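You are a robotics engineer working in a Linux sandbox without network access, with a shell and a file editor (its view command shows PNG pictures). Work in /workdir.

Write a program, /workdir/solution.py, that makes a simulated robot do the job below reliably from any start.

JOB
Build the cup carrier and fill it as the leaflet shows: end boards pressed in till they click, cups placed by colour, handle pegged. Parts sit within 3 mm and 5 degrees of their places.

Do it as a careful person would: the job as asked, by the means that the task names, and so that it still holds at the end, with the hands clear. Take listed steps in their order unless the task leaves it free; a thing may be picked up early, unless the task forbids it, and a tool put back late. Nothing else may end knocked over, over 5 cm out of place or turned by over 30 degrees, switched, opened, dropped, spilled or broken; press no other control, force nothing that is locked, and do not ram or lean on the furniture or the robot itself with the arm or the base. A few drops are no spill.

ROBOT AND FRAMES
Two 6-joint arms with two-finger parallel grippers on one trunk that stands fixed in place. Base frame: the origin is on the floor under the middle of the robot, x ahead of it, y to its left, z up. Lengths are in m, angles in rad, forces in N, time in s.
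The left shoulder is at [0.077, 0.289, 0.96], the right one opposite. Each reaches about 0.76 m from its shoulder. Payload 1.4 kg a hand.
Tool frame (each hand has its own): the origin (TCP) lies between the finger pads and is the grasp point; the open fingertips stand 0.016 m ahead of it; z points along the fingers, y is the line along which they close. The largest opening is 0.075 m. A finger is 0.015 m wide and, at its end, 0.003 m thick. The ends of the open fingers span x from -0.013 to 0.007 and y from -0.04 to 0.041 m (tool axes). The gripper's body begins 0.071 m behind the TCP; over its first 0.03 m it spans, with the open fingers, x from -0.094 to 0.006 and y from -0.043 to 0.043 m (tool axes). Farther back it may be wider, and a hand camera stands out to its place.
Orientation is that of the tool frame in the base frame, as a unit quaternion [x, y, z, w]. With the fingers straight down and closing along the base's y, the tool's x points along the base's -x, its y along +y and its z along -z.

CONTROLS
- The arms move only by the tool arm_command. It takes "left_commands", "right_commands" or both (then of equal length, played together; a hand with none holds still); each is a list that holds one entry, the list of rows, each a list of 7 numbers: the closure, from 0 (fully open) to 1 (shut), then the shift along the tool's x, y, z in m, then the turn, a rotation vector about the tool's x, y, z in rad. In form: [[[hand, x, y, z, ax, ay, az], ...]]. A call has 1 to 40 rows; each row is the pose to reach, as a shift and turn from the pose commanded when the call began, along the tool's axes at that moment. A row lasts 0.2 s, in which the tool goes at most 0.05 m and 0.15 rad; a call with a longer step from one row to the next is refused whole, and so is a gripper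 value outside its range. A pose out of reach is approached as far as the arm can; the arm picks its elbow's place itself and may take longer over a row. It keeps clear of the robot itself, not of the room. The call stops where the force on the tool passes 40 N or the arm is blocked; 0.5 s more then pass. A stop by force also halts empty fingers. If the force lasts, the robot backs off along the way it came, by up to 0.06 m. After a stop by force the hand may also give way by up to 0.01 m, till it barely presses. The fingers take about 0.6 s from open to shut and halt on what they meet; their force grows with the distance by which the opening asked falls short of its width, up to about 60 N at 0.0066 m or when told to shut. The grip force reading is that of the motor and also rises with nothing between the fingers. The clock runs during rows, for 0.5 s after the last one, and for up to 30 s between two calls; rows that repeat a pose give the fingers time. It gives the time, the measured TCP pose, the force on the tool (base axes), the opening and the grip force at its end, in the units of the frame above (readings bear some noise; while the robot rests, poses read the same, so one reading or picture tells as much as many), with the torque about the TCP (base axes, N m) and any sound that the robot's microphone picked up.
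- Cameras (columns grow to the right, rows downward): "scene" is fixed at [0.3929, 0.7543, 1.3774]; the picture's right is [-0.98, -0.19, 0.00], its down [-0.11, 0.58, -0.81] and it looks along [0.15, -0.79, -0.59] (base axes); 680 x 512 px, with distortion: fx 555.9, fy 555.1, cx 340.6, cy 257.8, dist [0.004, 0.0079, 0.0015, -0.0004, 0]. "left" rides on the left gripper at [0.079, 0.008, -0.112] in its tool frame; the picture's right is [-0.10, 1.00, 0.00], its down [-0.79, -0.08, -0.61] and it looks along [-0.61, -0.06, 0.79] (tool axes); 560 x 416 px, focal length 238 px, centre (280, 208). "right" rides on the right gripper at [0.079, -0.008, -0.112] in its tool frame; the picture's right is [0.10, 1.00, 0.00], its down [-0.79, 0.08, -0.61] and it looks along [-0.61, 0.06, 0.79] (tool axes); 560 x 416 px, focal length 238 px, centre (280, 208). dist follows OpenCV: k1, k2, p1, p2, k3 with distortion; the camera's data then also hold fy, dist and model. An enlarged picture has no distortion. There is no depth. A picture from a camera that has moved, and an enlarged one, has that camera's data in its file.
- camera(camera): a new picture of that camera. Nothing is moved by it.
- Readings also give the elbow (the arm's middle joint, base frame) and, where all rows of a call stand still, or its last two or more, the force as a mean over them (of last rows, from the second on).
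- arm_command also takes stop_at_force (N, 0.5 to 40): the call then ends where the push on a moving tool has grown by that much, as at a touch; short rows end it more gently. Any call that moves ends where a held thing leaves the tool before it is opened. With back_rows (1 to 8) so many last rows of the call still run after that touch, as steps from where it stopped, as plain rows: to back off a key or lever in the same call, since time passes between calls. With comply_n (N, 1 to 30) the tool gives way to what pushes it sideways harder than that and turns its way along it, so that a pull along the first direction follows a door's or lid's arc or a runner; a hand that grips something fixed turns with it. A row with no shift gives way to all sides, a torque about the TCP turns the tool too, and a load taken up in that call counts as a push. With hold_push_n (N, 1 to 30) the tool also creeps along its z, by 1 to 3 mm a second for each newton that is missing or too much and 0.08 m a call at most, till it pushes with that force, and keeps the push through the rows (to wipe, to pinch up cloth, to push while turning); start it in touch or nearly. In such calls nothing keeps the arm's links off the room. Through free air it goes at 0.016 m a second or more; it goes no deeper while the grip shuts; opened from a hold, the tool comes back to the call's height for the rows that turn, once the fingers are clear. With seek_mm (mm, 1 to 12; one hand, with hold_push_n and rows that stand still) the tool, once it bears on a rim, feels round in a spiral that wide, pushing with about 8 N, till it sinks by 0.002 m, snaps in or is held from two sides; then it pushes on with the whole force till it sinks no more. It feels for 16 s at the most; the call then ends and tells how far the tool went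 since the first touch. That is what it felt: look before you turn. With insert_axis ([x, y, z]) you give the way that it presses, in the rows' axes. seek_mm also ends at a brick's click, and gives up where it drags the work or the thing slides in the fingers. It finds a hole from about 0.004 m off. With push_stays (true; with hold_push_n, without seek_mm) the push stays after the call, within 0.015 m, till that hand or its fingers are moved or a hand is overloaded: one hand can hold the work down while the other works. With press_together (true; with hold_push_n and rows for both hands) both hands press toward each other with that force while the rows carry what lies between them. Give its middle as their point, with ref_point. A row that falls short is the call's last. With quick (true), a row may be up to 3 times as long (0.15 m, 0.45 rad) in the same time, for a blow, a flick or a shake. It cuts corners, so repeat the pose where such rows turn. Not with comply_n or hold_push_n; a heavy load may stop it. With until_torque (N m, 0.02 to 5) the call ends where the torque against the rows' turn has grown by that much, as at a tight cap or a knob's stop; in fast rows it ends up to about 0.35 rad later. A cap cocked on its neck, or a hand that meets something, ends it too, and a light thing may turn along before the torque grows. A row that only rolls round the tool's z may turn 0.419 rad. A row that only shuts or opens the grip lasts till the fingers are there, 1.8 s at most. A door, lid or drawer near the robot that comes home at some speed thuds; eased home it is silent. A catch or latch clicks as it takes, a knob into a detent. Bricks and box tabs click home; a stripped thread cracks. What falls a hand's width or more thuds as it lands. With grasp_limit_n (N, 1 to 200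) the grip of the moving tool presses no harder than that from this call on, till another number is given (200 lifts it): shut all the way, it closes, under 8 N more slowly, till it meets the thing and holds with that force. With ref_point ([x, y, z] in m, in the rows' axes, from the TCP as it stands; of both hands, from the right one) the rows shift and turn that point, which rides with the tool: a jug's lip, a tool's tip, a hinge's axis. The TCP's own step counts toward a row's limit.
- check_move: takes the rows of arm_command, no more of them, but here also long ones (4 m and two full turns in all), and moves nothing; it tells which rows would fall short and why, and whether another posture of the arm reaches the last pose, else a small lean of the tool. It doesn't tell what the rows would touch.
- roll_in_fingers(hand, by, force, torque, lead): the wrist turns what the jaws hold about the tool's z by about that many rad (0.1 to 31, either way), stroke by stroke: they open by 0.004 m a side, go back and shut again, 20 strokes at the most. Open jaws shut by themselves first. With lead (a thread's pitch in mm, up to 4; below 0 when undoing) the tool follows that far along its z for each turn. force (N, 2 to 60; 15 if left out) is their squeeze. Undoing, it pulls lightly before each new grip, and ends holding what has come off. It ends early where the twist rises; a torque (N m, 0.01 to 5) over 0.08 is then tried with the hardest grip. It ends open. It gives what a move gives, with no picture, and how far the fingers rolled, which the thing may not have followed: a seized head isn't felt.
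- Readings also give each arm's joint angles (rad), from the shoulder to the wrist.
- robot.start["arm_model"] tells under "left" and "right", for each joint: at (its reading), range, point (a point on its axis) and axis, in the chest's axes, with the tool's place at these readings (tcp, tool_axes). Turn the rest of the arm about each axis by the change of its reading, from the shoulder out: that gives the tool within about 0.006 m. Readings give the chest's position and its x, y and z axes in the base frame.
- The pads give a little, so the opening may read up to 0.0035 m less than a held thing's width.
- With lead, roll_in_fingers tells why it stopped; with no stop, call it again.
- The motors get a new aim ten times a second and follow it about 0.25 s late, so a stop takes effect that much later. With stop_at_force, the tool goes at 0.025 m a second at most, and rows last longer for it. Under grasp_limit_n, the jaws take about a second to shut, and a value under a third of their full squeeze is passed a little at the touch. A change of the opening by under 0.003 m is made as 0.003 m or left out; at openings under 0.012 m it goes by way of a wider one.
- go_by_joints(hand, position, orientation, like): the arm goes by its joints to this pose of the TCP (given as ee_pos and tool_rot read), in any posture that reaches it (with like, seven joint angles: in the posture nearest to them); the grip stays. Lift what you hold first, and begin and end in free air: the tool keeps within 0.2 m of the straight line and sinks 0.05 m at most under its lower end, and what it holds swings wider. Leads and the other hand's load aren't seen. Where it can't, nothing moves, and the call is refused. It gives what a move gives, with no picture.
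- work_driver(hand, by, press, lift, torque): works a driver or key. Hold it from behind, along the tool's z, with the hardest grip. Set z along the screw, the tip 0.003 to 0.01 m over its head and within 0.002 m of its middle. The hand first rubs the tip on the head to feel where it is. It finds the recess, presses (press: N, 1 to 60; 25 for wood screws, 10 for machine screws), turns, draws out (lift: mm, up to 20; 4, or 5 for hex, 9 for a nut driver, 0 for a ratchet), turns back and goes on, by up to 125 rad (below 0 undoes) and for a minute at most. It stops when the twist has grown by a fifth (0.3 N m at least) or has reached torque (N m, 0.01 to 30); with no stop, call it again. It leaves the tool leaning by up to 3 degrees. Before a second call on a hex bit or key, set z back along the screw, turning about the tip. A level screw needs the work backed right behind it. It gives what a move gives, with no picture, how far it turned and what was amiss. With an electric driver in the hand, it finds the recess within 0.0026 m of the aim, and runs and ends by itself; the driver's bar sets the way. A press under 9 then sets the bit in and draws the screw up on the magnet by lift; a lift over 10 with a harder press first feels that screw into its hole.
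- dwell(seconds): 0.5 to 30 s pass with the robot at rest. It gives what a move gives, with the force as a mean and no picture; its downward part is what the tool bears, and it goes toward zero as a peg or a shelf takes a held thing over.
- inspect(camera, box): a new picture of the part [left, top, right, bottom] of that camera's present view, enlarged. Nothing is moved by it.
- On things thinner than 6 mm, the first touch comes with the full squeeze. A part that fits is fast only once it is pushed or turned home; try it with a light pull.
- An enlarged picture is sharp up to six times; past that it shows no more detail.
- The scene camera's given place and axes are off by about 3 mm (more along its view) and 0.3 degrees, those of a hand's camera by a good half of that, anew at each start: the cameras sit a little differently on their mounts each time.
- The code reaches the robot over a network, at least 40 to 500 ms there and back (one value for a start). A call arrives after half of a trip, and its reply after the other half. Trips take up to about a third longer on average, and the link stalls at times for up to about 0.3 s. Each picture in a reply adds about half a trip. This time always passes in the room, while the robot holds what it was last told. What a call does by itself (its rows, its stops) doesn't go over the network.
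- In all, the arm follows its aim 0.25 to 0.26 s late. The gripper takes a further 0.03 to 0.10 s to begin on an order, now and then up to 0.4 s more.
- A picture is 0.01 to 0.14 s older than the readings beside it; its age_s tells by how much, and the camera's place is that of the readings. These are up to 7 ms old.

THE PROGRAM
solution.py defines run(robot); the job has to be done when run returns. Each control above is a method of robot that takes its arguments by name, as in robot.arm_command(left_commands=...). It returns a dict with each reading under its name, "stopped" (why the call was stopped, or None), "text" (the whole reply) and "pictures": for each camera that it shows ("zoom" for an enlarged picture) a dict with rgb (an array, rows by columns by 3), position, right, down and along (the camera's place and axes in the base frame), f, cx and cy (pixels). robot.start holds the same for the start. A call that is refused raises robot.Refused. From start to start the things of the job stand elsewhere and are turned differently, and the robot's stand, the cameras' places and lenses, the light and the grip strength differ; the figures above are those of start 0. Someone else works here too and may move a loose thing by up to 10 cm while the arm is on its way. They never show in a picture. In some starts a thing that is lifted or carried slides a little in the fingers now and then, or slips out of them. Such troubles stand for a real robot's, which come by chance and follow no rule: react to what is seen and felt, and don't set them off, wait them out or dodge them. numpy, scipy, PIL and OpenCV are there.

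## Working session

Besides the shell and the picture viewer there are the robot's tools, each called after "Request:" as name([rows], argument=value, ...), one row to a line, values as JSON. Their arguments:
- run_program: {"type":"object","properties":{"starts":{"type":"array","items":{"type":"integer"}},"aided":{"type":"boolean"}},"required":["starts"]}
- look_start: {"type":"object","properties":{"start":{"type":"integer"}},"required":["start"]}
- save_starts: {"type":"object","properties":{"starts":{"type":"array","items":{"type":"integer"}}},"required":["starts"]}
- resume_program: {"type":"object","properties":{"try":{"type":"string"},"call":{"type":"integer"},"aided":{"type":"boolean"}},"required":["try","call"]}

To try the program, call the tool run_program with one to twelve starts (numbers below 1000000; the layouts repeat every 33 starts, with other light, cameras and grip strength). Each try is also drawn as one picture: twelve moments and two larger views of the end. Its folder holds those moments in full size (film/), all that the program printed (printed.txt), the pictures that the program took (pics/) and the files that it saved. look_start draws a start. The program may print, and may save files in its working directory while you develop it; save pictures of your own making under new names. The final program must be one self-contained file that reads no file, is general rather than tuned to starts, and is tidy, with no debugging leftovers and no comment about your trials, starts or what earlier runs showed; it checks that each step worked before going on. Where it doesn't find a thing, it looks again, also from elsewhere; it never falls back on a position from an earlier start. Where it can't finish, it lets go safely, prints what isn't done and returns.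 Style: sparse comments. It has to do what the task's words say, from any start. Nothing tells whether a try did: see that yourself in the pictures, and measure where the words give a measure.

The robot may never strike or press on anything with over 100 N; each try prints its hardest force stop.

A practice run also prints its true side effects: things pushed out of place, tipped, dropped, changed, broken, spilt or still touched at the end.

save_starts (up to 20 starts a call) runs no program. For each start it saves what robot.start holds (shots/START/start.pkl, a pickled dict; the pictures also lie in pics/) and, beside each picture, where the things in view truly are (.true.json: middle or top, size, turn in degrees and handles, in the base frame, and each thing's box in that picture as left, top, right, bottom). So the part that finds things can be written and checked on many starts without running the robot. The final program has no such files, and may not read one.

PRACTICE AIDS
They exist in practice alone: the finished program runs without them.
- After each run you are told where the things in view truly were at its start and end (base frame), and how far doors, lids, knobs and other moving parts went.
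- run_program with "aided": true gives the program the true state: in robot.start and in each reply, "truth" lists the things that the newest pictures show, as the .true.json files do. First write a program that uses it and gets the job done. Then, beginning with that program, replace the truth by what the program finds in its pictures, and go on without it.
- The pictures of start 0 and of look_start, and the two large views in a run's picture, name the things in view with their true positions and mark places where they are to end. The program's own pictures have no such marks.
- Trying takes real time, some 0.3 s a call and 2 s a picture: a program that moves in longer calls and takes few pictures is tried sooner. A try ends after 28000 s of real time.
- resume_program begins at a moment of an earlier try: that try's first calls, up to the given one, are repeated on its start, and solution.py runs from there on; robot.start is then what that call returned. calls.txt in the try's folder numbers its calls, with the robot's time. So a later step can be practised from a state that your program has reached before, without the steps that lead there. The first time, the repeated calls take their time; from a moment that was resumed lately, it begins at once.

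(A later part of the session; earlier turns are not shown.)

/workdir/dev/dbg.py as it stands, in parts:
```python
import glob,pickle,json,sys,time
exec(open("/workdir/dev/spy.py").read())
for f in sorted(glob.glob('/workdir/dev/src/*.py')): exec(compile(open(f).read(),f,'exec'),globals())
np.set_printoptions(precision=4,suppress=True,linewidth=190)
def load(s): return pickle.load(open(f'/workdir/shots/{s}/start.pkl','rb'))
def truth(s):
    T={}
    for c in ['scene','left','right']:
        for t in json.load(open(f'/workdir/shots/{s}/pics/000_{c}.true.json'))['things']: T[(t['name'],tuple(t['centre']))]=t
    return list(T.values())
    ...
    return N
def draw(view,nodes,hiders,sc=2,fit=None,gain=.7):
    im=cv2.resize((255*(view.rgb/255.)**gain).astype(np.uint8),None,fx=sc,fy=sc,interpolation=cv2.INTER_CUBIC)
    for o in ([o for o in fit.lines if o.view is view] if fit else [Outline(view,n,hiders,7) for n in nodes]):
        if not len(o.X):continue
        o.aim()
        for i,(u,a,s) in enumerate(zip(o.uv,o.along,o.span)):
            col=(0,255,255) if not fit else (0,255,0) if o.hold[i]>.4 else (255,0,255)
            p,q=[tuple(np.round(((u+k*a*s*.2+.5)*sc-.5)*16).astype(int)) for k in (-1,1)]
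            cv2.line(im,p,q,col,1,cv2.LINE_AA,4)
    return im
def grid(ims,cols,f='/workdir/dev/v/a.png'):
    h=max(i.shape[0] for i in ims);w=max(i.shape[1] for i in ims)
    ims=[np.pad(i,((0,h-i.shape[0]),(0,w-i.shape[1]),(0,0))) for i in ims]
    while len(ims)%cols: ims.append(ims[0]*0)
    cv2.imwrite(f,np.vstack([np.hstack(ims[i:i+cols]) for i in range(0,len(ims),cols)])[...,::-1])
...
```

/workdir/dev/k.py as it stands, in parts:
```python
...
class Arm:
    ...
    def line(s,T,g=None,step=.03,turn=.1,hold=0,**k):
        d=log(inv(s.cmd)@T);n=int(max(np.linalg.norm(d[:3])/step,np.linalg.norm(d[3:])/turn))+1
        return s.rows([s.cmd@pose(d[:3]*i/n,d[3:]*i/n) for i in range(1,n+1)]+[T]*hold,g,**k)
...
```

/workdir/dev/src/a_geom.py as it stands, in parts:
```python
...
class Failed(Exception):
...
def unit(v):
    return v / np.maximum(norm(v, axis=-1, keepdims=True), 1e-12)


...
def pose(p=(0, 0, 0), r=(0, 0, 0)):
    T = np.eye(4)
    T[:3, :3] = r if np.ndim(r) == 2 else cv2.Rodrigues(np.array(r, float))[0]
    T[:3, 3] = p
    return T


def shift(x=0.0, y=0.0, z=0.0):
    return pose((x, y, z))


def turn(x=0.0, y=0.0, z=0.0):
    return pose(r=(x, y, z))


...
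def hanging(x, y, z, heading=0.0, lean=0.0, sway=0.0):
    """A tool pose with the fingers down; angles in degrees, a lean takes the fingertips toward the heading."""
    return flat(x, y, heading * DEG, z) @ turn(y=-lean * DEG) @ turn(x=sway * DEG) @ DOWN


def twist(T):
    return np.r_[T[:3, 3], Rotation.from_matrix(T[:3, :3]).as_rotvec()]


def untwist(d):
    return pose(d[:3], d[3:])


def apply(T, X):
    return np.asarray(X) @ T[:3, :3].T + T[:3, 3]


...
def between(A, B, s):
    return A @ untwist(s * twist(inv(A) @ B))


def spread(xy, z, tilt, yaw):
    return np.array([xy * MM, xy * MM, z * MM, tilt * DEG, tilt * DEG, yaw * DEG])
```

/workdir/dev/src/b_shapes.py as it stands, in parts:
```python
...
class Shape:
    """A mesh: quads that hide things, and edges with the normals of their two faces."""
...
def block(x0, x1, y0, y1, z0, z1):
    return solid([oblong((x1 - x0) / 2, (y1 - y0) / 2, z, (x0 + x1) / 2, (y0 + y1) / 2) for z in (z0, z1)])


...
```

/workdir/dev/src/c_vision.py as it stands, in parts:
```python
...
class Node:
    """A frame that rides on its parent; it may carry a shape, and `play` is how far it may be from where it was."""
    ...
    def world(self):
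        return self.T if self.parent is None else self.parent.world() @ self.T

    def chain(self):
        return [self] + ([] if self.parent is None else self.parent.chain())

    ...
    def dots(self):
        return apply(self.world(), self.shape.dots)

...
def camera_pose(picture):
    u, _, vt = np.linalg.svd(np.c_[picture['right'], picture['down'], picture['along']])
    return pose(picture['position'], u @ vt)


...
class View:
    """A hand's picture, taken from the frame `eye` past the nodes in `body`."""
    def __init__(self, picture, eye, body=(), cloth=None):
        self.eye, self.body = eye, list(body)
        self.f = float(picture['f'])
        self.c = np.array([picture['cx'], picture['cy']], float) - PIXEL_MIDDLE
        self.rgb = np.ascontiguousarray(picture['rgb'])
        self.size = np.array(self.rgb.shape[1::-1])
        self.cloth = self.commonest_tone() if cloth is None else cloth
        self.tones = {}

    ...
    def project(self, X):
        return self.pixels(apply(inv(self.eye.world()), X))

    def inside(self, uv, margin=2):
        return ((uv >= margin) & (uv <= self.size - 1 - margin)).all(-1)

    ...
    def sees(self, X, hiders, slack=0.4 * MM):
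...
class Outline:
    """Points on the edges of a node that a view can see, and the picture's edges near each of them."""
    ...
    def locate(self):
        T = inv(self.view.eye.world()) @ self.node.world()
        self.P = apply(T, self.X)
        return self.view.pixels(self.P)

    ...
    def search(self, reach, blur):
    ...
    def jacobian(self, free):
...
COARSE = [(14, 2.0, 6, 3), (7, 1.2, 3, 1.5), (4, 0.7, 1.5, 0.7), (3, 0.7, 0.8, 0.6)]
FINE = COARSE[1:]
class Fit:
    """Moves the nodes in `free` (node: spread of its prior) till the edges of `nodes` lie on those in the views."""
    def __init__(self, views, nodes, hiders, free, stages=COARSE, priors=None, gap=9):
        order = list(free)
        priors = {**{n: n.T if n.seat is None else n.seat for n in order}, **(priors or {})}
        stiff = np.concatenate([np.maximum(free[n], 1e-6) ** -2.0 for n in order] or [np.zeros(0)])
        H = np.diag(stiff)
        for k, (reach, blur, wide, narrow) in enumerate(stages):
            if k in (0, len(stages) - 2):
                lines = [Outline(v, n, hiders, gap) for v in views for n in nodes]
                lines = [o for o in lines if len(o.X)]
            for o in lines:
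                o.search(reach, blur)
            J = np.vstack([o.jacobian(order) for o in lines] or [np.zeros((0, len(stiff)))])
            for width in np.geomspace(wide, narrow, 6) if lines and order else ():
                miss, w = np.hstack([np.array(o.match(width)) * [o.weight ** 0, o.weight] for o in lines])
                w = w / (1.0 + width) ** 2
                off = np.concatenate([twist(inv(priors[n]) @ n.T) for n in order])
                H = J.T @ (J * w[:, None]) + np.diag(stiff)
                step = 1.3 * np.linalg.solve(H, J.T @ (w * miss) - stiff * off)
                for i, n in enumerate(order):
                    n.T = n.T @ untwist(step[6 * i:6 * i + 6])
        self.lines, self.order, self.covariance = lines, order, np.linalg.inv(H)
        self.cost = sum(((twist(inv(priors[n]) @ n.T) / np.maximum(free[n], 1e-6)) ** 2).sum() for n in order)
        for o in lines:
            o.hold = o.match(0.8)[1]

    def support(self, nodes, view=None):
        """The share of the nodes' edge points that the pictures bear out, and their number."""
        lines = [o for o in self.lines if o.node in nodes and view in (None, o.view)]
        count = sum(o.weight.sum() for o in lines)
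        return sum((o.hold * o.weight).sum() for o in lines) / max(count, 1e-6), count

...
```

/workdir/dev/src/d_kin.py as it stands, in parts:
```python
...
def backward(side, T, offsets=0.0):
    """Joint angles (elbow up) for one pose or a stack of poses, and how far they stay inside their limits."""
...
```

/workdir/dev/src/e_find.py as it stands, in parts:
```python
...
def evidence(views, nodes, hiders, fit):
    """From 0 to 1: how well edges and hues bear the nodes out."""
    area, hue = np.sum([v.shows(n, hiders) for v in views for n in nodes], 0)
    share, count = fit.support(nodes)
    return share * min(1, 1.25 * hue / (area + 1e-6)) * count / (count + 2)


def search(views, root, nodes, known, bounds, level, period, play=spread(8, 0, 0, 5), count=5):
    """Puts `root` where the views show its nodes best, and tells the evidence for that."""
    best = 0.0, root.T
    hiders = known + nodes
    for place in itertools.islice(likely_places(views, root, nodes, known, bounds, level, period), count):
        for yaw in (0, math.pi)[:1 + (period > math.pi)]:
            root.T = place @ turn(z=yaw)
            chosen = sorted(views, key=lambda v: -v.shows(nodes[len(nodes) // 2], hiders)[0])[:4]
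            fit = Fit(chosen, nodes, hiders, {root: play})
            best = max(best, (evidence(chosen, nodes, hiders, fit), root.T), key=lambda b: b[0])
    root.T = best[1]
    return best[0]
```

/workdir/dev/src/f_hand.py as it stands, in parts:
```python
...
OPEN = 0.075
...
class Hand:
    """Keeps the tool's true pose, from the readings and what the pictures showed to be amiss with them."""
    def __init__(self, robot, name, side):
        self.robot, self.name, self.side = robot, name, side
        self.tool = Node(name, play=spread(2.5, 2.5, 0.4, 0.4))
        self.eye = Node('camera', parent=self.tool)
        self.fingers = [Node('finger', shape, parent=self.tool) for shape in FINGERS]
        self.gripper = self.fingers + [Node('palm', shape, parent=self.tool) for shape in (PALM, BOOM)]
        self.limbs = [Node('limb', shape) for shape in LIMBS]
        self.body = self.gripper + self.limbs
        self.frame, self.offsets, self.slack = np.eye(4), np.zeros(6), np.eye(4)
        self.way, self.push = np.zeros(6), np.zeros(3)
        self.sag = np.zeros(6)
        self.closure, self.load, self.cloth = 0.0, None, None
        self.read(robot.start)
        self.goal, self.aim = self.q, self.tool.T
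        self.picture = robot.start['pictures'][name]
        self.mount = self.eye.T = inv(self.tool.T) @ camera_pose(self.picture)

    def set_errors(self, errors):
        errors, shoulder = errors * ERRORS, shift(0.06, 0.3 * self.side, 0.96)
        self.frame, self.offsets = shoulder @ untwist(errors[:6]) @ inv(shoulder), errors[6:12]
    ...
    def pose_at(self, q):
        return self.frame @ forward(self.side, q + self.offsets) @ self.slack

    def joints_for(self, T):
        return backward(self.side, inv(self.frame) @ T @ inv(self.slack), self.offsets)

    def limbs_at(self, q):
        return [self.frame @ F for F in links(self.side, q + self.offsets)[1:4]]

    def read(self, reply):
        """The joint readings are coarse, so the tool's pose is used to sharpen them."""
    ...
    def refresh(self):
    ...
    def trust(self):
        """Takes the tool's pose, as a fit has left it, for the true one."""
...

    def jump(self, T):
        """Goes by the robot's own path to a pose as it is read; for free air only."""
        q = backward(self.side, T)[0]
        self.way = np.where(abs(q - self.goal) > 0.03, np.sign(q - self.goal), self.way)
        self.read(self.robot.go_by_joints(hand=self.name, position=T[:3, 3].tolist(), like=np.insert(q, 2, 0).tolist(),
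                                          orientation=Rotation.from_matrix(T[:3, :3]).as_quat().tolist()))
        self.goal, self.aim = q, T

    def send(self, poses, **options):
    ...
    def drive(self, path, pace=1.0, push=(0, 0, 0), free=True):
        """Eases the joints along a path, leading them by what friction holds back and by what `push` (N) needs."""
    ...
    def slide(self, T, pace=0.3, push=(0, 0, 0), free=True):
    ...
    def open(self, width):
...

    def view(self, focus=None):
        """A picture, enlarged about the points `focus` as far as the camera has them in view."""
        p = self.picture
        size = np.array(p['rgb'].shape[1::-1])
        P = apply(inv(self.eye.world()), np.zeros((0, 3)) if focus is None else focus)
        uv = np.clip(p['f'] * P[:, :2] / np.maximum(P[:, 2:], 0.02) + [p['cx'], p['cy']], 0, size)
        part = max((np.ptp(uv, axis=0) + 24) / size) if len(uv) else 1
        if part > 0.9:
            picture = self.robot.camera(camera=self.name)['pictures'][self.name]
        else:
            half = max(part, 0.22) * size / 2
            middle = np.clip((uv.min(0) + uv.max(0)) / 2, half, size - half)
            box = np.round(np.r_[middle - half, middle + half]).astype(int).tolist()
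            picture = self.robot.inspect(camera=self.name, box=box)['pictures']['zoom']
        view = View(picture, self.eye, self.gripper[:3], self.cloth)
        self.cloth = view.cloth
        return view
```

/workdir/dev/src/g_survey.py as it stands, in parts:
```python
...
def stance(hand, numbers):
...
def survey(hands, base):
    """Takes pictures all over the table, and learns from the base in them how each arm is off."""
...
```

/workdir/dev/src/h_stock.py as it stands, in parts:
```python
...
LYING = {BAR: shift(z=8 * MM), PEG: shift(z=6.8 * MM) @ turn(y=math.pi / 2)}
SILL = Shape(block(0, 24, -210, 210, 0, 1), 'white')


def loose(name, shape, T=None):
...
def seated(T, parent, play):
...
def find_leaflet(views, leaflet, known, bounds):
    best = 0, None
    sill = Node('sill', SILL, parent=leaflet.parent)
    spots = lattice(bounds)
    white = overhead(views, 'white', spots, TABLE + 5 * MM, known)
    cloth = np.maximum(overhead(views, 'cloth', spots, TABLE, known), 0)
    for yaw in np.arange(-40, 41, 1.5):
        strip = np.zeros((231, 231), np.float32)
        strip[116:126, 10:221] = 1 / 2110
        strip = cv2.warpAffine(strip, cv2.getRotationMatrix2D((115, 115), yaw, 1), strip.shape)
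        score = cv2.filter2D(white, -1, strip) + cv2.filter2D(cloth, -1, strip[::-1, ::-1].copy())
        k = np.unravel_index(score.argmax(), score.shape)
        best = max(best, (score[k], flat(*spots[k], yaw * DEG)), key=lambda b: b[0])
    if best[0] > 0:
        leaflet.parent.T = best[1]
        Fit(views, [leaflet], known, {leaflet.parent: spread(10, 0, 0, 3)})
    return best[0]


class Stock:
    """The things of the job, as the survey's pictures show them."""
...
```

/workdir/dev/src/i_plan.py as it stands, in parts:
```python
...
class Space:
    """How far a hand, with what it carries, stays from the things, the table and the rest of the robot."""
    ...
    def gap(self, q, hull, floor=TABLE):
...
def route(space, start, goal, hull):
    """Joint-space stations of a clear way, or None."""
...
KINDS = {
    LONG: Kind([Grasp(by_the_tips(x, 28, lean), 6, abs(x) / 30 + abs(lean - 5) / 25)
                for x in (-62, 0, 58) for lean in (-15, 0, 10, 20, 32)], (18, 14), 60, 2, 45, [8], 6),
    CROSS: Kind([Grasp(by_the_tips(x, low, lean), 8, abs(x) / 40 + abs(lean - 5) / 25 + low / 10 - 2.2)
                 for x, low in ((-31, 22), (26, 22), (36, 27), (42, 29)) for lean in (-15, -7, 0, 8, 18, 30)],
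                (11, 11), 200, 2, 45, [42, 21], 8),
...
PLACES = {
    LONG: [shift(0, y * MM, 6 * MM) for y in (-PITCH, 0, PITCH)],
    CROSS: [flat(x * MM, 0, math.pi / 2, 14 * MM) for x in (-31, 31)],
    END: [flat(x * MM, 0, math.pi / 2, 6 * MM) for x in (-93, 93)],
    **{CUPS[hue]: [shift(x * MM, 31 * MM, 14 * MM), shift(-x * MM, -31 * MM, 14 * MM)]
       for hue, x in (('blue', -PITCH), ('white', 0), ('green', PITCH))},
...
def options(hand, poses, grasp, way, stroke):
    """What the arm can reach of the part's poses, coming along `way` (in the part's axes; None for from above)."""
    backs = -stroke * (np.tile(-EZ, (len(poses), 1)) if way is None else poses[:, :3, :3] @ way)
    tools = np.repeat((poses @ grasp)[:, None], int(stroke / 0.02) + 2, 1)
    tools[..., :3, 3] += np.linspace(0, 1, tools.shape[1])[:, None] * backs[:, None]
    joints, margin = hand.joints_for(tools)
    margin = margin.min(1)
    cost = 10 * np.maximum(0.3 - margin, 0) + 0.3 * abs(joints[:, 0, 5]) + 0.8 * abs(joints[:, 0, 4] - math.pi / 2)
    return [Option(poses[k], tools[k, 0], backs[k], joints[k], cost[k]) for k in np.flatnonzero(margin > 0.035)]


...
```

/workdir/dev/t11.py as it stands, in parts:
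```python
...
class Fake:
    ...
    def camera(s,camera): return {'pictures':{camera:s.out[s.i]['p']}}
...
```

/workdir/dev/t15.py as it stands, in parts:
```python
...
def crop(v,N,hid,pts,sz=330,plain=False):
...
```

```bash
cd /workdir/dev; cat > build.py <<'EOF'
import glob,sys
src=[open(f).read().strip('\n') for f in sorted(glob.glob('/workdir/dev/src/*.py'))]
text='\n\n\n'.join(src)+'\n'
if 'final' in sys.argv:
    text=''.join(l for l in text.splitlines(True) if '#DBG' not in l)
else:
    r=[a for a in sys.argv[1:] if a.endswith('.pkl')]
    text+=f'\nRESUME={r[0] if r else None!r}\n'+open('/workdir/dev/spy.py').read()+open('/workdir/dev/live.py').read()
compile(text,'solution.py','exec')
open('/workdir/solution.py','w').write(text);print(len(text.splitlines()),'lines')
EOF
cat > spy.py <<'EOF'
import os,time,pickle,io
def spy(*a): print('  .',*a,flush=True)
def spy_reply(hand,reply): pass
def spy_look(*a): pass
def spy_fit(*a): pass
def checkpoint(*a): pass
def tw(T): d=twist(T); return np.round(np.r_[d[:3]*1e3,d[3:]/DEG],1)
def _named():
    G=globals();N={k:v for k,v in G.items() if isinstance(v,Shape) or (isinstance(v,type) and k in('Node','View','Hand','Job','Stock','Cell','Grasp','Option'))}
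    for k in('FINGERS','LIMBS'): N.update({f'{k}{i}':s for i,s in enumerate(G[k])})
    N.update({'cup'+k:s for k,s in CUPS.items()});return N
def dump(obj,f):
    ids={id(v):k for k,v in _named().items()}
    class P(pickle.Pickler):
        def persistent_id(s,o): return 'robot' if hasattr(type(o),'is_robot') and not isinstance(o,type) else ids.get(id(o))
    with open(f,'wb') as o: P(o).dump(obj)
def undump(f,robot=None):
    N=_named();N['robot']=robot
    class U(pickle.Unpickler):
        def persistent_load(s,k): return N[k]
    return U(open(f,'rb')).load()
def draw(view,nodes,hiders,sc=2,fit=None,gain=.7):
    im=cv2.resize((255*(view.rgb/255.)**gain).astype(np.uint8),None,fx=sc,fy=sc,interpolation=cv2.INTER_CUBIC)
    for o in ([o for o in fit.lines if o.view is view] if fit else [Outline(view,n,hiders,7) for n in nodes]):
        if not len(o.X):continue
        uv=o.locate()
        if not fit:o.aim()
        for i,(u,a,s) in enumerate(zip(uv,o.along,o.span)):
            col=(0,255,255) if not fit else (0,255,0) if o.hold[i]>.4 else (255,0,255)
            p,q=[tuple(np.round(((u+k*a*s*.15+.5)*sc-.5)*16).astype(int)) for k in (-1,1)]
            cv2.line(im,p,q,col,1,cv2.LINE_AA,4)
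    return im
EOF
cat > live.py <<'EOF'
np.set_printoptions(precision=4,suppress=True,linewidth=200)
class Proxy:
    is_robot=True
    def __init__(s,r): s.r,s.start,s.Refused,s.n,s.t=r,r.start,r.Refused,0,0
    def __getattr__(s,k):
        def f(**a):
            s.n+=1;out=getattr(s.r,k)(**a);s.t=out.get('time_s',s.t);return out
        return f
def spy(*a):
    with open('log.txt','a') as f: print(f'{PX.n} {PX.t:.0f}s',*a,file=f)
def spy_reply(hand,reply):
    t=[l for l in reply['text'].splitlines() if not l.startswith(('left_','right_','time_s','chest'))]
    if t: spy('   reply',hand.name,' | '.join(t)[:260])
def spy_look(job,views,*a):
    for v in views: v.tones={}
    dump((job,views,*a),f'look{PX.n:04d}.pkl')
def spy_fit(views,fit):
    ims=[draw(v,None,None,1,fit) for v in views];h=max(i.shape[0] for i in ims)
    cv2.imwrite(f'look{PX.n:04d}.jpg',np.hstack([np.pad(i,((0,h-i.shape[0]),(0,0),(0,0))) for i in ims])[...,::-1])
def checkpoint(job): spy('checkpoint');dump((job,PX.n),f'ck{PX.n:04d}.pkl')
_run=run
def run(robot):
    global PX
    PX=Proxy(robot);t=time.time()
    try:
        if RESUME:
            job,PX.n=undump(RESUME,PX);job.work()
        else: _run(PX)
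    except Exception as e:
        import traceback;spy(traceback.format_exc());print('EXC',repr(e))
    spy('end',round(time.time()-t),round(time.process_time()))
EOF
python - <<'EOF'
import re
s=open('dbg.py').read()
s=s.replace('exec(open("/workdir/dev/spy.py").read())\n','')
s=s.replace("np.set_printoptions",'exec(open("/workdir/dev/spy.py").read())\nnp.set_printoptions',1)
s=s[:s.index('def draw(')]+s[s.index('def grid('):]
s=s[:s.index('def tw(')]
open('dbg.py','w').write(s)

s=open('src/f_hand.py').read()
s=s.replace("""        self.picture = robot.start['pictures'][name]
        self.mount = self.eye.T = inv(self.tool.T) @ camera_pose(self.picture)
""","""        picture = robot.start['pictures'][name]
        self.mount = self.eye.T = inv(self.tool.T) @ camera_pose(picture)
        self.lens = View(picture, self.eye, self.gripper[:3], np.zeros(3))
        self.lens.rgb = None  #DBG
""")
s=s[:s.index("    def view(self")]+'''    def view(self, focus=None, hiders=()):
        """A picture, enlarged about the points `focus` as far as the camera has them in view."""
        size = self.lens.size
        uv = np.array([[0, 0], size]) if focus is None else np.clip(self.lens.project(focus), 0, size)
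        part = max((np.ptp(uv, axis=0) + 24) / size)
        if part > 0.9:
            picture = self.robot.camera(camera=self.name)['pictures'][self.name]
        else:
            half = max(part, 0.25) * size / 2
            middle = np.clip((uv.min(0) + uv.max(0)) / 2, half, size - half)
            box = np.round(np.r_[middle - half, middle + half]).astype(int).tolist()
            picture = self.robot.inspect(camera=self.name, box=box)['pictures']['zoom']
        view = View(picture, self.eye, [*self.lens.body, *hiders], self.cloth)
        view.zoom, self.cloth = view.f / self.lens.f, view.cloth
        return view
'''
open('src/f_hand.py','w').write(s)

s=open('src/c_vision.py').read()
s=s.replace("self.tones = {}","self.tones, self.zoom = {}, 1.0")
a=s.index("        for k, (reach, blur, wide, narrow) in enumerate(stages):");b=s.index("                off = np.concatenate(")
s=s[:a]+'''        for k, (reach, blur, wide, narrow) in enumerate(stages):
            if k in (0, len(stages) - 2):
                lines = [Outline(v, n, hiders, gap) for v in views for n in nodes]
                lines = [o for o in lines if len(o.X)]
            scales = [o.view.zoom ** (1 - 0.7 * (k + 1 - len(stages) + 3) / 3) for o in lines]
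            for o, scale in zip(lines, scales):
                o.search(reach * scale, blur * scale)
            J = np.vstack([o.jacobian(order) for o in lines] or [np.zeros((0, len(stiff)))])
            for width in np.geomspace(wide, narrow, 6) if lines and order else ():
                miss, w = np.hstack([np.array(o.match(width * s)) * [o.weight ** 0, o.weight / (1 + width * s) ** 2]
                                     for o, s in zip(lines, scales)])
'''+s[b:]
s=s.replace("(1 - 0.7 * (k + 1 - len(stages) + 3) / 3)","(0.3 + 0.23 * (len(stages) - 1 - k))")
s=s.replace("o.hold = o.match(0.8)[1]","o.hold = o.match(0.8 * o.view.zoom ** 0.5)[1]")
open('src/c_vision.py','w').write(s)

s=open('src/h_stock.py').read()
s=s.replace("SILL = Shape(block(0, 24, -210, 210, 0, 1), 'white')\n","").replace("    sill = Node('sill', SILL, parent=leaflet.parent)\n","")
open('src/h_stock.py','w').write(s)

s=open('src/e_find.py').read()
s=s.replace("""            root.T = place @ turn(z=yaw)
""","""            root.T = place @ turn(z=yaw)
            if any(n.shape is k.shape and norm(n.middle() - k.middle()) < 0.9 * min(n.shape.hi - n.shape.lo)
                   for n in nodes for k in known):
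                continue
""")
open('src/e_find.py','w').write(s)
EOF
cat > src/j_cell.py <<'EOF'
# ---------------------------------------------------------------- the two hands among the things

class Cell:
    """Moves the hands about and keeps what is known of the things up to date."""

    def __init__(self, robot):
        self.hands = [Hand(robot, 'left', 1), Hand(robot, 'right', -1)]
        self.things = []

    def other(self, hand):
        return self.hands[hand is self.hands[0]]

    def space(self, hand, without=None, shy=True):
        things = [n for n in self.things if n not in (without, hand.load)]
        return Space(hand, things, self.other(hand) if shy else None)

    def travel(self, hand, goal):
        hull = hand.hull(hand.width)
        if hand.load:
            hull = np.vstack([hull, apply(inv(hand.tool.T), hand.load.dots())])
        hand.slack = between(np.eye(4), hand.slack, 0.6)
        hand.refresh()
        path = route(self.space(hand), hand.q, goal, hull)
        if path is None and not self.parked(self.other(hand)):
            self.park(self.other(hand))
            path = route(self.space(hand), hand.q, goal, hull)
        if path is None:
            raise Failed(f'the {hand.name} hand has no clear way')
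        spy('travel', hand.name, len(path))  #DBG
        hand.drive(path)

    def parked(self, hand):
        return norm(hand.tool.T[:3, 3] - stance(hand, PARKED)[:3, 3]) < 0.04

    def park(self, hand):
        if not self.parked(hand):
            goal = backward(hand.side, stance(hand, PARKED))[0]
            path = route(self.space(hand), hand.q, goal, hand.hull(hand.width))
            if path is None:
                raise Failed(f'the {hand.name} hand has no clear way back')
            hand.drive(path)

    def make_room(self, hand, joints):
        space = self.space(hand)
        space.things = space.other
        if min(space.gap(q, hand.hull(OPEN), 0) for q in joints) < 0.012:
            self.park(self.other(hand))

    def look(self, sights, stages=COARSE):
        """Takes a picture for each (hand, points to show) and fits the hands and the things near them to these."""
        views = [hand.view(focus, self.other(hand).body) for hand, focus in sights]
        spy_look(self, views, sights, stages)  #DBG
        return self.match(views, sights, stages)

    def match(self, views, sights, stages):
        centre = np.vstack([focus for _, focus in sights]).mean(0)
        nodes = [n for n in self.things if n.shape is not LEAFLET and norm(n.middle() - centre) < n.shape.radius + 0.12]
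        free = {m: m.play for n in nodes + [hand.tool for hand, _ in sights] for m in n.chain() if m.play is not None}
        before = [hand.tool.T for hand, _ in sights]  #DBG
        fit = Fit(views, nodes, self.things, free, stages)
        spy('look', [round(v.zoom, 1) for v in views], [round(fit.support(nodes, v)[0], 2) for v in views], round(fit.cost), *[tw(inv(T) @ h.tool.T) for T, (h, _) in zip(before, sights)])  #DBG
        spy_fit(views, fit)  #DBG
        for hand in self.hands:
            hand.trust()
        fit.views = views
        return fit

    def watch(self, hand, points, worker_joints):
        """Takes a hand to where its camera sees the points from another side than the working hand's does."""
        worker, centre = self.other(hand), points.mean(0)
        ghosts = [n for q in worker_joints for n in worker.ghost(q)]
        own = unit(centre - worker.eye.world()[:3, 3])
        eye, hull = hand.eye.T, hand.hull(hand.width)
        ahead = [shift(*-(eye[:3, 3] + distance * unit(np.array([-0.24, side, 1]))))
                 for distance in (0.23, 0.29, 0.36) for side in (-0.4, 0, 0.4)]
        tools = np.array([hanging(*centre, heading, lean, sway) for heading in range(-120, 121, 15)
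                          for lean in (10, 25, 40, 52, 63) for sway in (-20, 0, 20)])
        tools = np.vstack([(tools[:, None] @ np.array(ahead)).reshape(-1, 4, 4), [hand.tool.T]])
        joints, margin = hand.joints_for(tools)
        sight = centre - (tools @ eye)[:, :3, 3]
        cost = (2 * abs(unit(sight) @ own) ** 2 + 4 * norm(sight, axis=1) + 2 * abs(unit(sight)[:, 2] + 0.5)
                + 0.1 * abs(joints - hand.q).sum(1))
        cost[-1] -= 0.3
        space, best = self.space(hand, shy=False), (np.inf, None)
        space.other = cKDTree(np.vstack([n.dots() for n in ghosts]))
        for k in [k for k in np.argsort(cost) if margin[k] > 0.1][:400]:
            if cost[k] > best[0]:
                break
            if space.gap(joints[k], hull) > 0.018:
                hand.tool.T = tools[k]
                hidden = 1 - hand.lens.sees(points, self.things + ghosts[:7], 6 * MM).mean()
                best = min(best, (cost[k] + 4 * hidden, k), key=lambda b: b[0])
        hand.refresh()
        spy('watch', best, sight[best[1] or 0])  #DBG
        if best[1] is not None and best[1] < len(tools) - 1:
            self.travel(hand, joints[best[1]])
        return best[1] is not None
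EOF
cat > src/k_job.py <<'EOF'
# ---------------------------------------------------------------- the job

IN_HAND = np.array([3 * MM, 1 * MM, 3 * MM, 0.7 * DEG, 3 * DEG, 0.7 * DEG])
SEATED = spread(1, 0.7, 1.5, 0.6)


def corners(node, T=None):
    return apply(node.world() if T is None else T, node.shape.corners)


class Job(Cell):
    def begin(self):
        base = Node('base', BASE)
        views = survey(self.hands, base) or survey(self.hands, base)
        if not views:
            raise Failed('the base was not found')
        self.base = loose('base', BASE, base.T)
        self.stock = stock = Stock(views, self.base)
        self.things = stock.things
        self.steps = [stock.plates[:3], stock.plates[3:5], stock.plates[5:], stock.cups[:4], stock.cups[4:],
                      [stock.bar], stock.pegs]
        self.vacant = {shape: list(places) for shape, places in PLACES.items()}

    def work(self):
        for parts in self.steps:
            while parts:
                checkpoint(self)  #DBG
                self.next_of(parts)
        for hand in self.hands:
            self.park(hand)

    def plan(self, part):
        spaces = [self.space(hand, part, shy=False) for hand in self.hands]
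        return plan(spaces, part, [self.base.world() @ T for T in self.vacant[part.shape]])

    def next_of(self, parts):
        plans = [(p, part) for part in parts for p in [self.plan(part)] if p]
        if not plans:
            raise Failed(f'the {parts[0].name} is out of reach')
        (cost, hand, grasp, pick, put), part = min(plans, key=lambda p: p[0][0])
        spy('PLAN', part.name, hand.name, round(cost, 1), tw(grasp.T), pick.gap, put.gap, put.joints[0])  #DBG
        seat = inv(self.base.world()) @ put.part
        self.take(part, hand, grasp, pick)
        self.put(part, hand, grasp, seat)
        parts.remove(part)
        places = self.vacant[part.shape]
        places.pop(int(np.argmin([norm(T[:3, 3] - seat[:3, 3]) for T in places])))

    def take(self, part, hand, grasp, pick):
        kind, hold = KINDS[part.shape], inv(part.world()) @ pick.tool
        self.make_room(hand, pick.joints[[0, -1]])
        hand.open(grasp.width + kind.spare[0])
        self.travel(hand, pick.joints[-1])
        for _ in range(2):
            fit = self.look([(hand, corners(part))])
            worth = evidence(fit.views, [part], self.things, fit)
            miss = twist(inv(pose(pick.back) @ part.world() @ hold) @ hand.tool.T)
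            spy('hover', round(worth, 2), tw(untwist(miss)))  #DBG
            if norm(miss[:3]) < 5 * MM:
                break
            hand.slide(pose(pick.back) @ part.world() @ hold)
        hand.slide(pose(0.6 * pick.back) @ part.world() @ hold)
        hand.slide(part.world() @ hold)
        spy('at', tw(inv(part.world() @ hold) @ hand.tool.T))  #DBG
        hand.shut(kind.squeeze)
        spy('shut', hand.width, tw(inv(part.world() @ hold) @ hand.tool.T))  #DBG
        if abs(hand.width - grasp.width + 1.5 * MM) > 3.5 * MM:
            raise Failed(f'the {part.name} was missed')
        part.parent, part.T, hand.load = seated(np.eye(4), hand.tool, IN_HAND), inv(hold), part
        hand.slide(pose(pick.back) @ hand.tool.T, free=False)
        spy('lifted', hand.width, hand.force)  #DBG

    def put(self, part, hand, grasp, seat):
        kind, helper = KINDS[part.shape], self.other(hand)

        def goal(depth):
            return self.base.world() @ seat @ pose(-kind.way * depth)

        def aim(depth):
            return goal(depth) @ inv(part.world()) @ hand.tool.T

        def offsets():
            return apply(inv(goal(0)), corners(part)) - part.shape.corners

        def left():
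            return -(offsets() @ kind.way).mean()

        def look(stages):
            focus = np.vstack([corners(part), corners(part, goal(0))])
            fit = self.look([(hand, focus), (helper, focus)][:1 + watched], stages)
            spy('   part', [round(fit.support([part], v)[0], 2) for v in fit.views], tw(inv(goal(0)) @ part.world()), 'grip', tw(part.parent.T))  #DBG

        joints = hand.joints_for(np.array([aim(kind.mouths[0] + 0.025), aim(0)]))[0]
        self.make_room(hand, joints)
        self.travel(hand, joints[0])
        X = apply(goal(kind.mouths[0]), part.shape.dots)
        watched = self.watch(helper, X[np.argsort(-part.shape.dots @ kind.way)[:len(X) // 4:len(X) // 200 + 1]], joints)
        look(COARSE)
        for mouth in kind.mouths:
            for attempt in range(5):
                hand.slide(aim(mouth + 6 * MM), 0.15)
                spy('   above', tw(inv(goal(0)) @ part.world()))  #DBG
                look(FINE)
                hand.slide(aim(max(mouth - 10 * MM, 0)), 0.15, free=False)
                spy('   in', tw(inv(goal(0)) @ part.world()), hand.force)  #DBG
                if left() > mouth - 4 * MM:
                    hand.drive(hand.goal, push=goal(0)[:3, :3] @ kind.way * 6, free=False)
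                    spy('   pushed', tw(inv(goal(0)) @ part.world()), hand.force)  #DBG
                if left() < mouth - 4 * MM:
                    break
                look(FINE)
                hand.slide(aim(mouth + 14 * MM), free=False)
            else:
                raise Failed(f'the {part.name} does not go in')
        hand.slide(aim(0), 0.15, free=False)
        spy('   down', tw(inv(goal(0)) @ part.world()), hand.force)  #DBG
        hand.drive(hand.goal, push=goal(0)[:3, :3] @ kind.way * kind.push, free=False)
        spy('   pressed', tw(inv(goal(0)) @ part.world()), hand.force)  #DBG
        hand.drive(hand.goal, free=False)
        look(FINE)
        T = inv(self.base.world()) @ part.world()
        hand.open(grasp.width + kind.spare[1])
        part.parent, part.T, hand.load = seated(seat, self.base.parent, SEATED), np.eye(4), None
        part.parent.T = T
        hand.slide(shift(z=kind.hover) @ hand.tool.T)
        look(FINE)


def run(robot):
    job = Job(robot)
    job.begin()
    job.work()
EOF
python - <<'EOF'
s=open('/workdir/dev/src/f_hand.py').read()
s=s.replace('''    def view(self''','''    def shut(self, force):
        self.closure = 1.0
        return self.send([self.aim] * 5, grasp_limit_n=force)

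    def view(self''')
s=s.replace('''    def jump(self''','''    def ghost(self, q):
        """The arm and hand as they would stand at these joint angles."""
        return ([Node(n.name, n.shape, self.pose_at(q) @ n.T) for n in self.gripper]
                + [Node('limb', shape, T) for shape, T in zip(LIMBS, self.limbs_at(q))])

    def jump(self''')
open('/workdir/dev/src/f_hand.py','w').write(s)
s=open('/workdir/dev/src/i_plan.py').read()
s=s.replace("for x, low in ((-31, 22), (26, 22), (36, 27), (42, 29))","for x, low in ((-31, 22), (26, 22), (36, 27), (39, 31), (44, 32))")
s=s.replace("margin > 0.035","margin > 0.06")
open('/workdir/dev/src/i_plan.py','w').write(s)
EOF
python build.py
```

```text
1463 lines
```

Request:
run_program(starts=[12,14,1])

```text
start 12: the program ran to its end; ended at 29 s after 32 calls; force stops 0; side effects: none; picture: runs/016_start12/film.png
truly, at the start (base frame, m): carrier base middle [0.421, -0.002, 0.737], turned 97.0 degrees; long slat middle [0.424, 0.287, 0.761], turned 7.0 degrees; long slat middle [0.428, 0.251, 0.761], turned 7.0 degrees; long slat middle [0.432, 0.215, 0.761], turned 7.0 degrees; cross slat middle [0.415, 0.358, 0.757], turned -83.0 degrees; cross slat middle [0.419, 0.323, 0.757], turned -83.0 degrees; tall tea cup middle [0.273, -0.196, 0.766], turned 102.0 degrees; tall tea cup middle [0.376, -0.262, 0.766], turned -148.0 degrees; tall tea cup middle [0.251, -0.276, 0.766], turned 5.0 degrees; tall tea cup middle [0.503, -0.203, 0.766], turned -6.0 degrees; tall tea cup middle [0.392, -0.179, 0.766], turned -83.0 degrees; tall tea cup middle [0.559, -0.311, 0.766], turned -34.0 degrees; handle bar middle [0.561, 0.037, 0.738], turned 84.0 degrees; handle peg middle [0.439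, -0.369, 0.737], turned -45.0 degrees; handle peg middle [0.342, -0.395, 0.761], turned 107.0 degrees; end board middle [0.406, 0.43, 0.805], turned -83.0 degrees
truly, at the end (base frame, m): carrier base middle [0.421, -0.002, 0.737], turned 97.0 degrees; long slat middle [0.424, 0.287, 0.761], turned 7.0 degrees; long slat middle [0.428, 0.251, 0.761], turned 7.0 degrees; long slat middle [0.432, 0.215, 0.761], turned 7.0 degrees; cross slat middle [0.415, 0.358, 0.757], turned -83.0 degrees; cross slat middle [0.419, 0.323, 0.757], turned -83.0 degrees; tall tea cup middle [0.273, -0.196, 0.766], turned 102.0 degrees; tall tea cup middle [0.376, -0.262, 0.766], turned -148.0 degrees; tall tea cup middle [0.251, -0.276, 0.766], turned 5.0 degrees; tall tea cup middle [0.503, -0.203, 0.766], turned -6.0 degrees; tall tea cup middle [0.392, -0.179, 0.766], turned -83.0 degrees; tall tea cup middle [0.559, -0.311, 0.766], turned -34.0 degrees; handle bar middle [0.561, 0.037, 0.738], turned 84.0 degrees; handle peg middle [0.439, -0.369, 0.737], turned -45.0 degrees; handle peg middle [0.342, -0.395, 0.761], turned 107.0 degrees; end board middle [0.406, 0.43, 0.805], turned -83.0 degrees
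EXC Failed('the peg was not found')

start 14: the program ran to its end; ended at 49 s after 33 calls; force stops 0; side effects: none; picture: runs/016_start14/film.png
truly, at the start (base frame, m): carrier base middle [0.365, 0.032, 0.737], turned -45.0 degrees; long slat middle [0.336, 0.288, 0.761], turned 3.0 degrees; long slat middle [0.338, 0.252, 0.761], turned 3.0 degrees; long slat middle [0.339, 0.216, 0.761], turned 3.0 degrees; cross slat middle [0.332, 0.36, 0.757], turned -87.0 degrees; cross slat middle [0.334, 0.324, 0.757], turned -87.0 degrees; tall tea cup middle [0.317, -0.166, 0.766], turned -15.0 degrees; tall tea cup middle [0.33, -0.239, 0.766], turned -92.0 degrees; tall tea cup middle [0.238, -0.181, 0.766], turned 62.0 degrees; tall tea cup middle [0.465, -0.147, 0.766], turned 2.0 degrees; tall tea cup middle [0.395, -0.157, 0.766], turned -13.0 degrees; tall tea cup middle [0.471, -0.237, 0.766], turned 4.0 degrees; handle bar middle [0.623, -0.246, 0.738], turned 68.0 degrees; handle peg middle [0.297, -0.383, 0.737], turned -13.0 degrees; handle peg middle [0.485, -0.362, 0.737], turned 43.0 degrees; end board middle [0.329, 0.432, 0.805], turned -87.0 degrees
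truly, at the end (base frame, m): carrier base middle [0.365, 0.032, 0.737], turned -45.0 degrees; long slat middle [0.336, 0.288, 0.761], turned 3.0 degrees; long slat middle [0.338, 0.252, 0.761], turned 3.0 degrees; long slat middle [0.339, 0.216, 0.761], turned 3.0 degrees; cross slat middle [0.332, 0.36, 0.757], turned -87.0 degrees; cross slat middle [0.334, 0.324, 0.757], turned -87.0 degrees; tall tea cup middle [0.317, -0.166, 0.766], turned -15.0 degrees; tall tea cup middle [0.33, -0.239, 0.766], turned -92.0 degrees; tall tea cup middle [0.238, -0.181, 0.766], turned 62.0 degrees; tall tea cup middle [0.465, -0.147, 0.766], turned 2.0 degrees; tall tea cup middle [0.395, -0.157, 0.766], turned -13.0 degrees; tall tea cup middle [0.471, -0.237, 0.766], turned 4.0 degrees; handle bar middle [0.623, -0.246, 0.738], turned 68.0 degrees; handle peg middle [0.297, -0.383, 0.737], turned -13.0 degrees; handle peg middle [0.485, -0.362, 0.737], turned 43.0 degrees; end board middle [0.329, 0.432, 0.805], turned -87.0 degrees
EXC ValueError('need at least one array to concatenate')

start 1: the program ran to its end; ended at 120 s after 64 calls; force stops 0; side effects: cc long1 is still touched; picture: runs/016_start1/film.png
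truly, at the start (base frame, m): carrier base middle [0.449, -0.005, 0.737], turned 9.0 degrees; long slat middle [0.536, 0.221, 0.761], turned -21.0 degrees; long slat middle [0.523, 0.188, 0.761], turned -21.0 degrees; long slat middle [0.51, 0.154, 0.761], turned -21.0 degrees; cross slat middle [0.562, 0.289, 0.757], turned -111.0 degrees; cross slat middle [0.549, 0.255, 0.757], turned -111.0 degrees; tall tea cup middle [0.388, -0.175, 0.766], turned 101.0 degrees; tall tea cup middle [0.407, -0.3, 0.766], turned -160.0 degrees; tall tea cup middle [0.363, -0.426, 0.766], turned 133.0 degrees; tall tea cup middle [0.469, -0.153, 0.766], turned -124.0 degrees; tall tea cup middle [0.581, -0.162, 0.766], turned -103.0 degrees; tall tea cup middle [0.524, -0.273, 0.766], turned -42.0 degrees; handle bar middle [0.631, -0.345, 0.738], turned -85.0 degrees; handle peg middle [0.405, -0.5, 0.737], turned 46.0 degrees; handle peg middle [0.457, -0.372, 0.737], turned 55.0 degrees; end board middle [0.588, 0.356, 0.805], turned -111.0 degrees
truly, at the end (base frame, m): carrier base middle [0.449, -0.005, 0.737], turned 9.0 degrees; long slat middle [0.536, 0.221, 0.761], turned -21.0 degrees; long slat middle [0.52, 0.189, 0.802], turned -22.0 degrees; long slat middle [0.438, 0.056, 0.761], turned 9.0 degrees; cross slat middle [0.562, 0.289, 0.757], turned -111.0 degrees; cross slat middle [0.549, 0.255, 0.757], turned -111.0 degrees; tall tea cup middle [0.388, -0.175, 0.766], turned 101.0 degrees; tall tea cup middle [0.407, -0.3, 0.766], turned -160.0 degrees; tall tea cup middle [0.363, -0.426, 0.766], turned 133.0 degrees; tall tea cup middle [0.469, -0.153, 0.766], turned -124.0 degrees; tall tea cup middle [0.581, -0.162, 0.766], turned -103.0 degrees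; tall tea cup middle [0.524, -0.273, 0.766], turned -42.0 degrees; handle bar middle [0.631, -0.345, 0.738], turned -85.0 degrees; handle peg middle [0.405, -0.5, 0.737], turned 46.0 degrees; handle peg middle [0.457, -0.372, 0.737], turned 55.0 degrees; end board middle [0.588, 0.356, 0.805], turned -111.0 degrees
EXC ValueError('need at least one array to concatenate')
```

```bash
cd /workdir/runs; cut -c1-260 016_start1/log.txt | tail -n +5; tail -n 22 016_start14/log.txt | cut -c1-200; tail -n 28 016_start12/log.txt | cut -c1-200|head -12
```

```text
32 36s leaflet 1.95 [ 0.8368 -0.092   0.8625]
32 36s green cup 0.81 [ 0.3911 -0.1768  0.766 ]
32 36s green cup 0.8 [ 0.4086 -0.3033  0.766 ]
32 36s blue cup 0.68 [ 0.5833 -0.1643  0.766 ]
32 36s blue cup 0.65 [ 0.5257 -0.2758  0.766 ]
32 36s white cup 0.82 [ 0.4722 -0.1548  0.766 ]
32 36s white cup 0.79 [ 0.3637 -0.4289  0.766 ]
32 36s handle bar 0.8 [ 0.635  -0.3477  0.738 ]
32 36s peg block 0.8 [ 0.481 -0.44   0.745]
32 36s standing [np.float64(0.0), np.float64(0.0)]
32 36s peg 0.7 [ 0.4574 -0.3754  0.7368]
32 36s standing [np.float64(0.0), np.float64(0.0)]
32 36s peg 0.62 [ 0.4051 -0.5042  0.7368]
32 36s checkpoint
32 36s PLAN long slat left 1.9 [ -2.    0.   44.9   0.  170.    0. ] 0.013672781892277277 0.020001388348651873 [0.5374 0.8972 1.3193 0.8294 1.658  0.7392]
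33 57s    reply left left joints allow a turn about the tool's z of: [1.396, -2.793]
33 57s travel left 1
34 62s    reply left left joints allow a turn about the tool's z of: [2.094, -2.094]
35 62s look [1.5] [np.float64(0.68)] 12 [-0.4 -0.6  0.8  0.  -0.1  0.1]
35 62s hover 0.58 [ 2.3 -1.1 -0.1  0.1  0.1  0.1]
36 65s    reply left left joints allow a turn about the tool's z of: [2.094, -2.094]
37 67s    reply left left joints allow a turn about the tool's z of: [2.094, -2.094]
37 67s at [-1.3 -0.5 -0.4  0.  -0.4  0.1]
38 69s    reply left left joints allow a turn about the tool's z of: [2.094, -2.094]
38 69s shut 0.0053 [-0.  -0.5  1.  -0.1  0.   0.1]
39 71s    reply left left joints allow a turn about the tool's z of: [2.094, -2.094]
39 71s lifted 0.0053 [ 0.3  0.  -0.7]
39 71s travel left 1
40 74s    reply left left joints allow a turn about the tool's z of: [2.793, -1.222]
40 74s watch (np.float64(1.818584404977373), np.int64(1697)) [-0.0714  0.2536 -0.1211]
40 74s travel right 1
41 82s    reply right right joints allow a turn about the tool's z of: [2.793, -1.222]
43 82s look [1.3, 2.0] [np.float64(0.72), np.float64(0.81)] 5 [ 1.3 -0.3 -1.  -0.3 -0.1  0. ] [-0.4 -1.4  0.9 -0.1  0.3  0.2]
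43 82s    part [np.float64(0.62), np.float64(0.82)] [ 0.5  0.8 31.2  0.9  0.2 -0.1] grip [-0.2 -0.  -0.4 -0.3  0.   0.2]
44 85s    reply left left joints allow a turn about the tool's z of: [0.175, -1.222]
44 85s    above [-0.9  0.3 15.4  0.2  0.1 -0.1]
46 85s look [1.3, 2.1] [np.float64(0.73), np.float64(0.83)] 20 [ 0.8 -0.3  1.2  0.   0.1  0.1] [-0.3 -0.1  0.5 -0.1  0.2 -0. ]
46 85s    part [np.float64(0.61), np.float64(0.83)] [-1.2 -0.1 14.1  0.1 -0.1 -0.1] grip [-0.4 -0.1 -0.4 -0.3 -0.3  0.2]
47 88s    reply left left joints allow a turn about the tool's z of: [0.0, -1.222]
47 88s    in [-0.4 -0.2  2.2 -0.  -0.3 -0.1] [ 0.6 -0.8  0.4]
48 89s    reply left left joints allow a turn about the tool's z of: [0.0, -1.222]
48 89s    down [-1.1 -0.6  2.5  0.  -0.3 -0.2] [-0.4  0.7 -1.8]
49 91s    reply left left joints allow a turn about the tool's z of: [0.0, -1.222]
49 91s    pressed [-1.1  0.7 -1.   0.3 -0.2 -0.2] [-0.8  0.6  3.7]
50 93s    reply left left joints allow a turn about the tool's z of: [0.175, -1.222]
52 93s look [1.3, 2.1] [np.float64(0.72), np.float64(0.82)] 9 [-0.3  0.1  0.6 -0.2  0.  -0. ] [ 0.2  0.3 -0.3  0.1  0.   0. ]
52 93s    part [np.float64(0.56), np.float64(0.81)] [-0.4  0.3  0.5  0.  -0.  -0.2] grip [-0.4 -0.1 -1.2  0.  -0.3  0.3]
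53 95s    reply left left joints allow a turn about the tool's z of: [0.175, -1.222]
54 98s    reply left left joints allow a turn about the tool's z of: [2.793, -1.222]
56 98s look [1.5, 2.1] [np.float64(0.74), np.float64(0.82)] 8 [-1.3  0.1 -2.   0.1 -0.3 -0.1] [ 0.5  0.7  0.3 -0.  -0.   0. ]
56 98s    part [np.float64(0.66), np.float64(0.8)] [-0.4 -0.   0.2 -0.3 -0.1 -0.1] grip [-0.4 62.   6.2 -0.3 -0.1 -0.1]
56 98s checkpoint
56 98s PLAN long slat left 2.0 [ -2.    0.   44.9   0.  170.    0. ] 0.01364494627358488 0.020023936572851456 [0.6271 1.0903 0.9495 1.0148 1.6597 0.8256]
57 101s    reply left left joints allow a turn about the tool's z of: [2.793, -1.222]
57 101s travel left 1
58 104s    reply left left joints allow a turn about the tool's z of: [1.92, -2.094]
59 104s look [1.6] [np.float64(0.66)] 43 [ 0.4 -0.7  0.6 -0.1  0.2  0. ]
59 104s hover 0.54 [-1.8 -4.  -0.8 -0.6  0.4 -0.6]
60 106s    reply left left joints allow a turn about the tool's z of: [1.92, -2.269]
61 108s    reply left left joints allow a turn about the tool's z of: [1.92, -2.269]
61 108s at [-1.5 -0.  -1.6 -0.2 -0.5 -0.2]
62 111s    reply left left joints allow a turn about the tool's z of: [1.92, -2.269]
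62 111s shut 0.0053 [-0.6  0.2 -0.1 -0.2 -0.3  0.1]
63 113s    reply left left joints allow a turn about the tool's z of: [1.92, -2.269]
63 113s lifted 0.0053 [-0.5  0.8 -1.9]
64 120s    reply right right joints allow a turn about the tool's z of: [2.793, -1.396]
64 120s Traceback (most recent call last):
  File "solution.py", line 1460, in run
    else: _run(PX)
          ~~~~^^^^
  File "solution.py", line 1398, in run
    job.work()
    ~~~~~~~~^^
  File "solution.py", line 1294, in work
    self.next_of(parts)
    ~~~~~~~~~~~~^^^^^^^
  File "solution.py", line 1310, in next_of
    self.put(part, hand, grasp, seat)
    ~~~~~~~~^^^^^^^^^^^^^^^^^^^^^^^^^
  File "solution.py", line 1361, in put
    self.travel(hand, joints[0])
    ~~~~~~~~~~~^^^^^^^^^^^^^^^^^
  File "solution.py", line 1190, in travel
    path = route(self.space(hand), hand.q, goal, hull)
  File "solution.py", line 1041, in route
    ups, downs = ([(k, q) for k, q in enumerate(column) if space.gap(q, hull) >= least
    ^^^^^^^^^^
  File "solution.py", line 1042, in <genexpr>
    and space.passes(column[:k + 1], hull, min(0.6 * ends, least))] for column in (ups, downs))
        ~~~~~~~~~~~~^^^^^^^^^^^^^^^^^^^^^^^^^^^^^^^^^^^^^^^^^^^^^^
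  File "solution.py", line 1017, in passes
    return all(self.gap(q, hull) >= least for q in sorted(np.vstack(legs), key=lambda q: q[1] * 977 % 1))
                                                          ~~~~~~~~~^^^^^^
    return _nx.concatenate(arrs, 0, dtype=dtype, casting=casting)
           ~~~~~~~~~~~~~~~^^^^^^^^^^^^^^^^^^^^^^^^^^^^^^^^^^^^^^^
ValueError: need at least one array to concatenate

64 120s end 121 26
    self.take(part, hand, grasp, pick)
    ~~~~~~~~~^^^^^^^^^^^^^^^^^^^^^^^^^
  File "solution.py", line 1319, in take
    self.travel(hand, pick.joints[-1])
    ~~~~~~~~~~~^^^^^^^^^^^^^^^^^^^^^^^
  File "solution.py", line 1190, in travel
    path = route(self.space(hand), hand.q, goal, hull)
  File "solution.py", line 1041, in route
    ups, downs = ([(k, q) for k, q in enumerate(column) if space.gap(q, hull) >= least
    ^^^^^^^^^^
  File "solution.py", line 1042, in <genexpr>
    and space.passes(column[:k + 1], hull, min(0.6 * ends, least))] for column in (ups, downs))
        ~~~~~~~~~~~~^^^^^^^^^^^^^^^^^^^^^^^^^^^^^^^^^^^^^^^^^^^^^^
  File "solution.py", line 1017, in passes
    return all(self.gap(q, hull) >= least for q in sorted(np.vstack(legs), key=lambda q: q[1] * 977 % 1))
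                                                          ~~~~~~~~~^^^^^^
    return _nx.concatenate(arrs, 0, dtype=dtype, casting=casting)
           ~~~~~~~~~~~~~~~^^^^^^^^^^^^^^^^^^^^^^^^^^^^^^^^^^^^^^^
ValueError: need at least one array to concatenate

33 49s end 62 23
32 29s blue cup 0.74 [ 0.3944 -0.174   0.766 ]
32 29s blue cup 0.68 [ 0.562  -0.3025  0.766 ]
32 29s white cup 0.83 [ 0.5059 -0.1956  0.766 ]
32 29s white cup 0.7 [ 0.2557 -0.2739  0.766 ]
32 29s handle bar 0.86 [0.5587 0.0453 0.738 ]
32 29s peg block 0.83 [ 0.2996 -0.3676  0.745 ]
32 29s standing [np.float64(0.0), np.float64(0.0)]
32 29s peg 0.76 [ 0.4462 -0.3629  0.7368]
32 29s standing [np.float64(0.0), np.float64(0.0)]
32 29s peg 0.24 [ 0.3473 -0.3808  0.7368]
32 29s Traceback (most recent call last):
  File "solution.py", line 1460, in run
```

```bash
cd /workdir/dev; cat > t27.py <<'EOF'
from t15 import *
for s in range(33):
    print(s,[(t['centre'],t.get('tilt'),t.get('size')) for t in truth(s) if 'peg' in t['name'] and abs(t['centre'][2]-.737)>.002])
b,V=views(12);ims=[]
P=np.array([[.28,-.43,.73],[.37,-.33,.79]])
for v in V[7:14]:
    if v.inside(v.project(P)).all(): ims.append(crop(v,[],[],np.array(list(itertools.product(*P.T))),300,True))
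grid(ims[:4],4)
EOF
python t27.py | grep -v '\[\]'
```

```text
3 [([0.355, -0.539, 0.761], 2, [0.014, 0.014, 0.049])]
4 [([0.487, -0.434, 0.761], 0, [0.014, 0.014, 0.049])]
5 [([0.478, -0.31, 0.761], 0, [0.014, 0.014, 0.049])]
7 [([0.44, -0.422, 0.761], 0, [0.014, 0.014, 0.049])]
8 [([0.383, -0.412, 0.761], 0, [0.014, 0.014, 0.049])]
12 [([0.342, -0.395, 0.761], 4, [0.014, 0.014, 0.049])]
16 [([0.396, -0.433, 0.761], 0, [0.014, 0.014, 0.049])]
24 [([0.586, -0.404, 0.761], 2, [0.014, 0.014, 0.049])]
27 [([0.454, -0.435, 0.761], 0, [0.014, 0.014, 0.049])]
29 [([0.429, -0.432, 0.761], 0, [0.014, 0.014, 0.049])]
32 [([0.394, -0.42, 0.761], 2, [0.014, 0.014, 0.049])]
```

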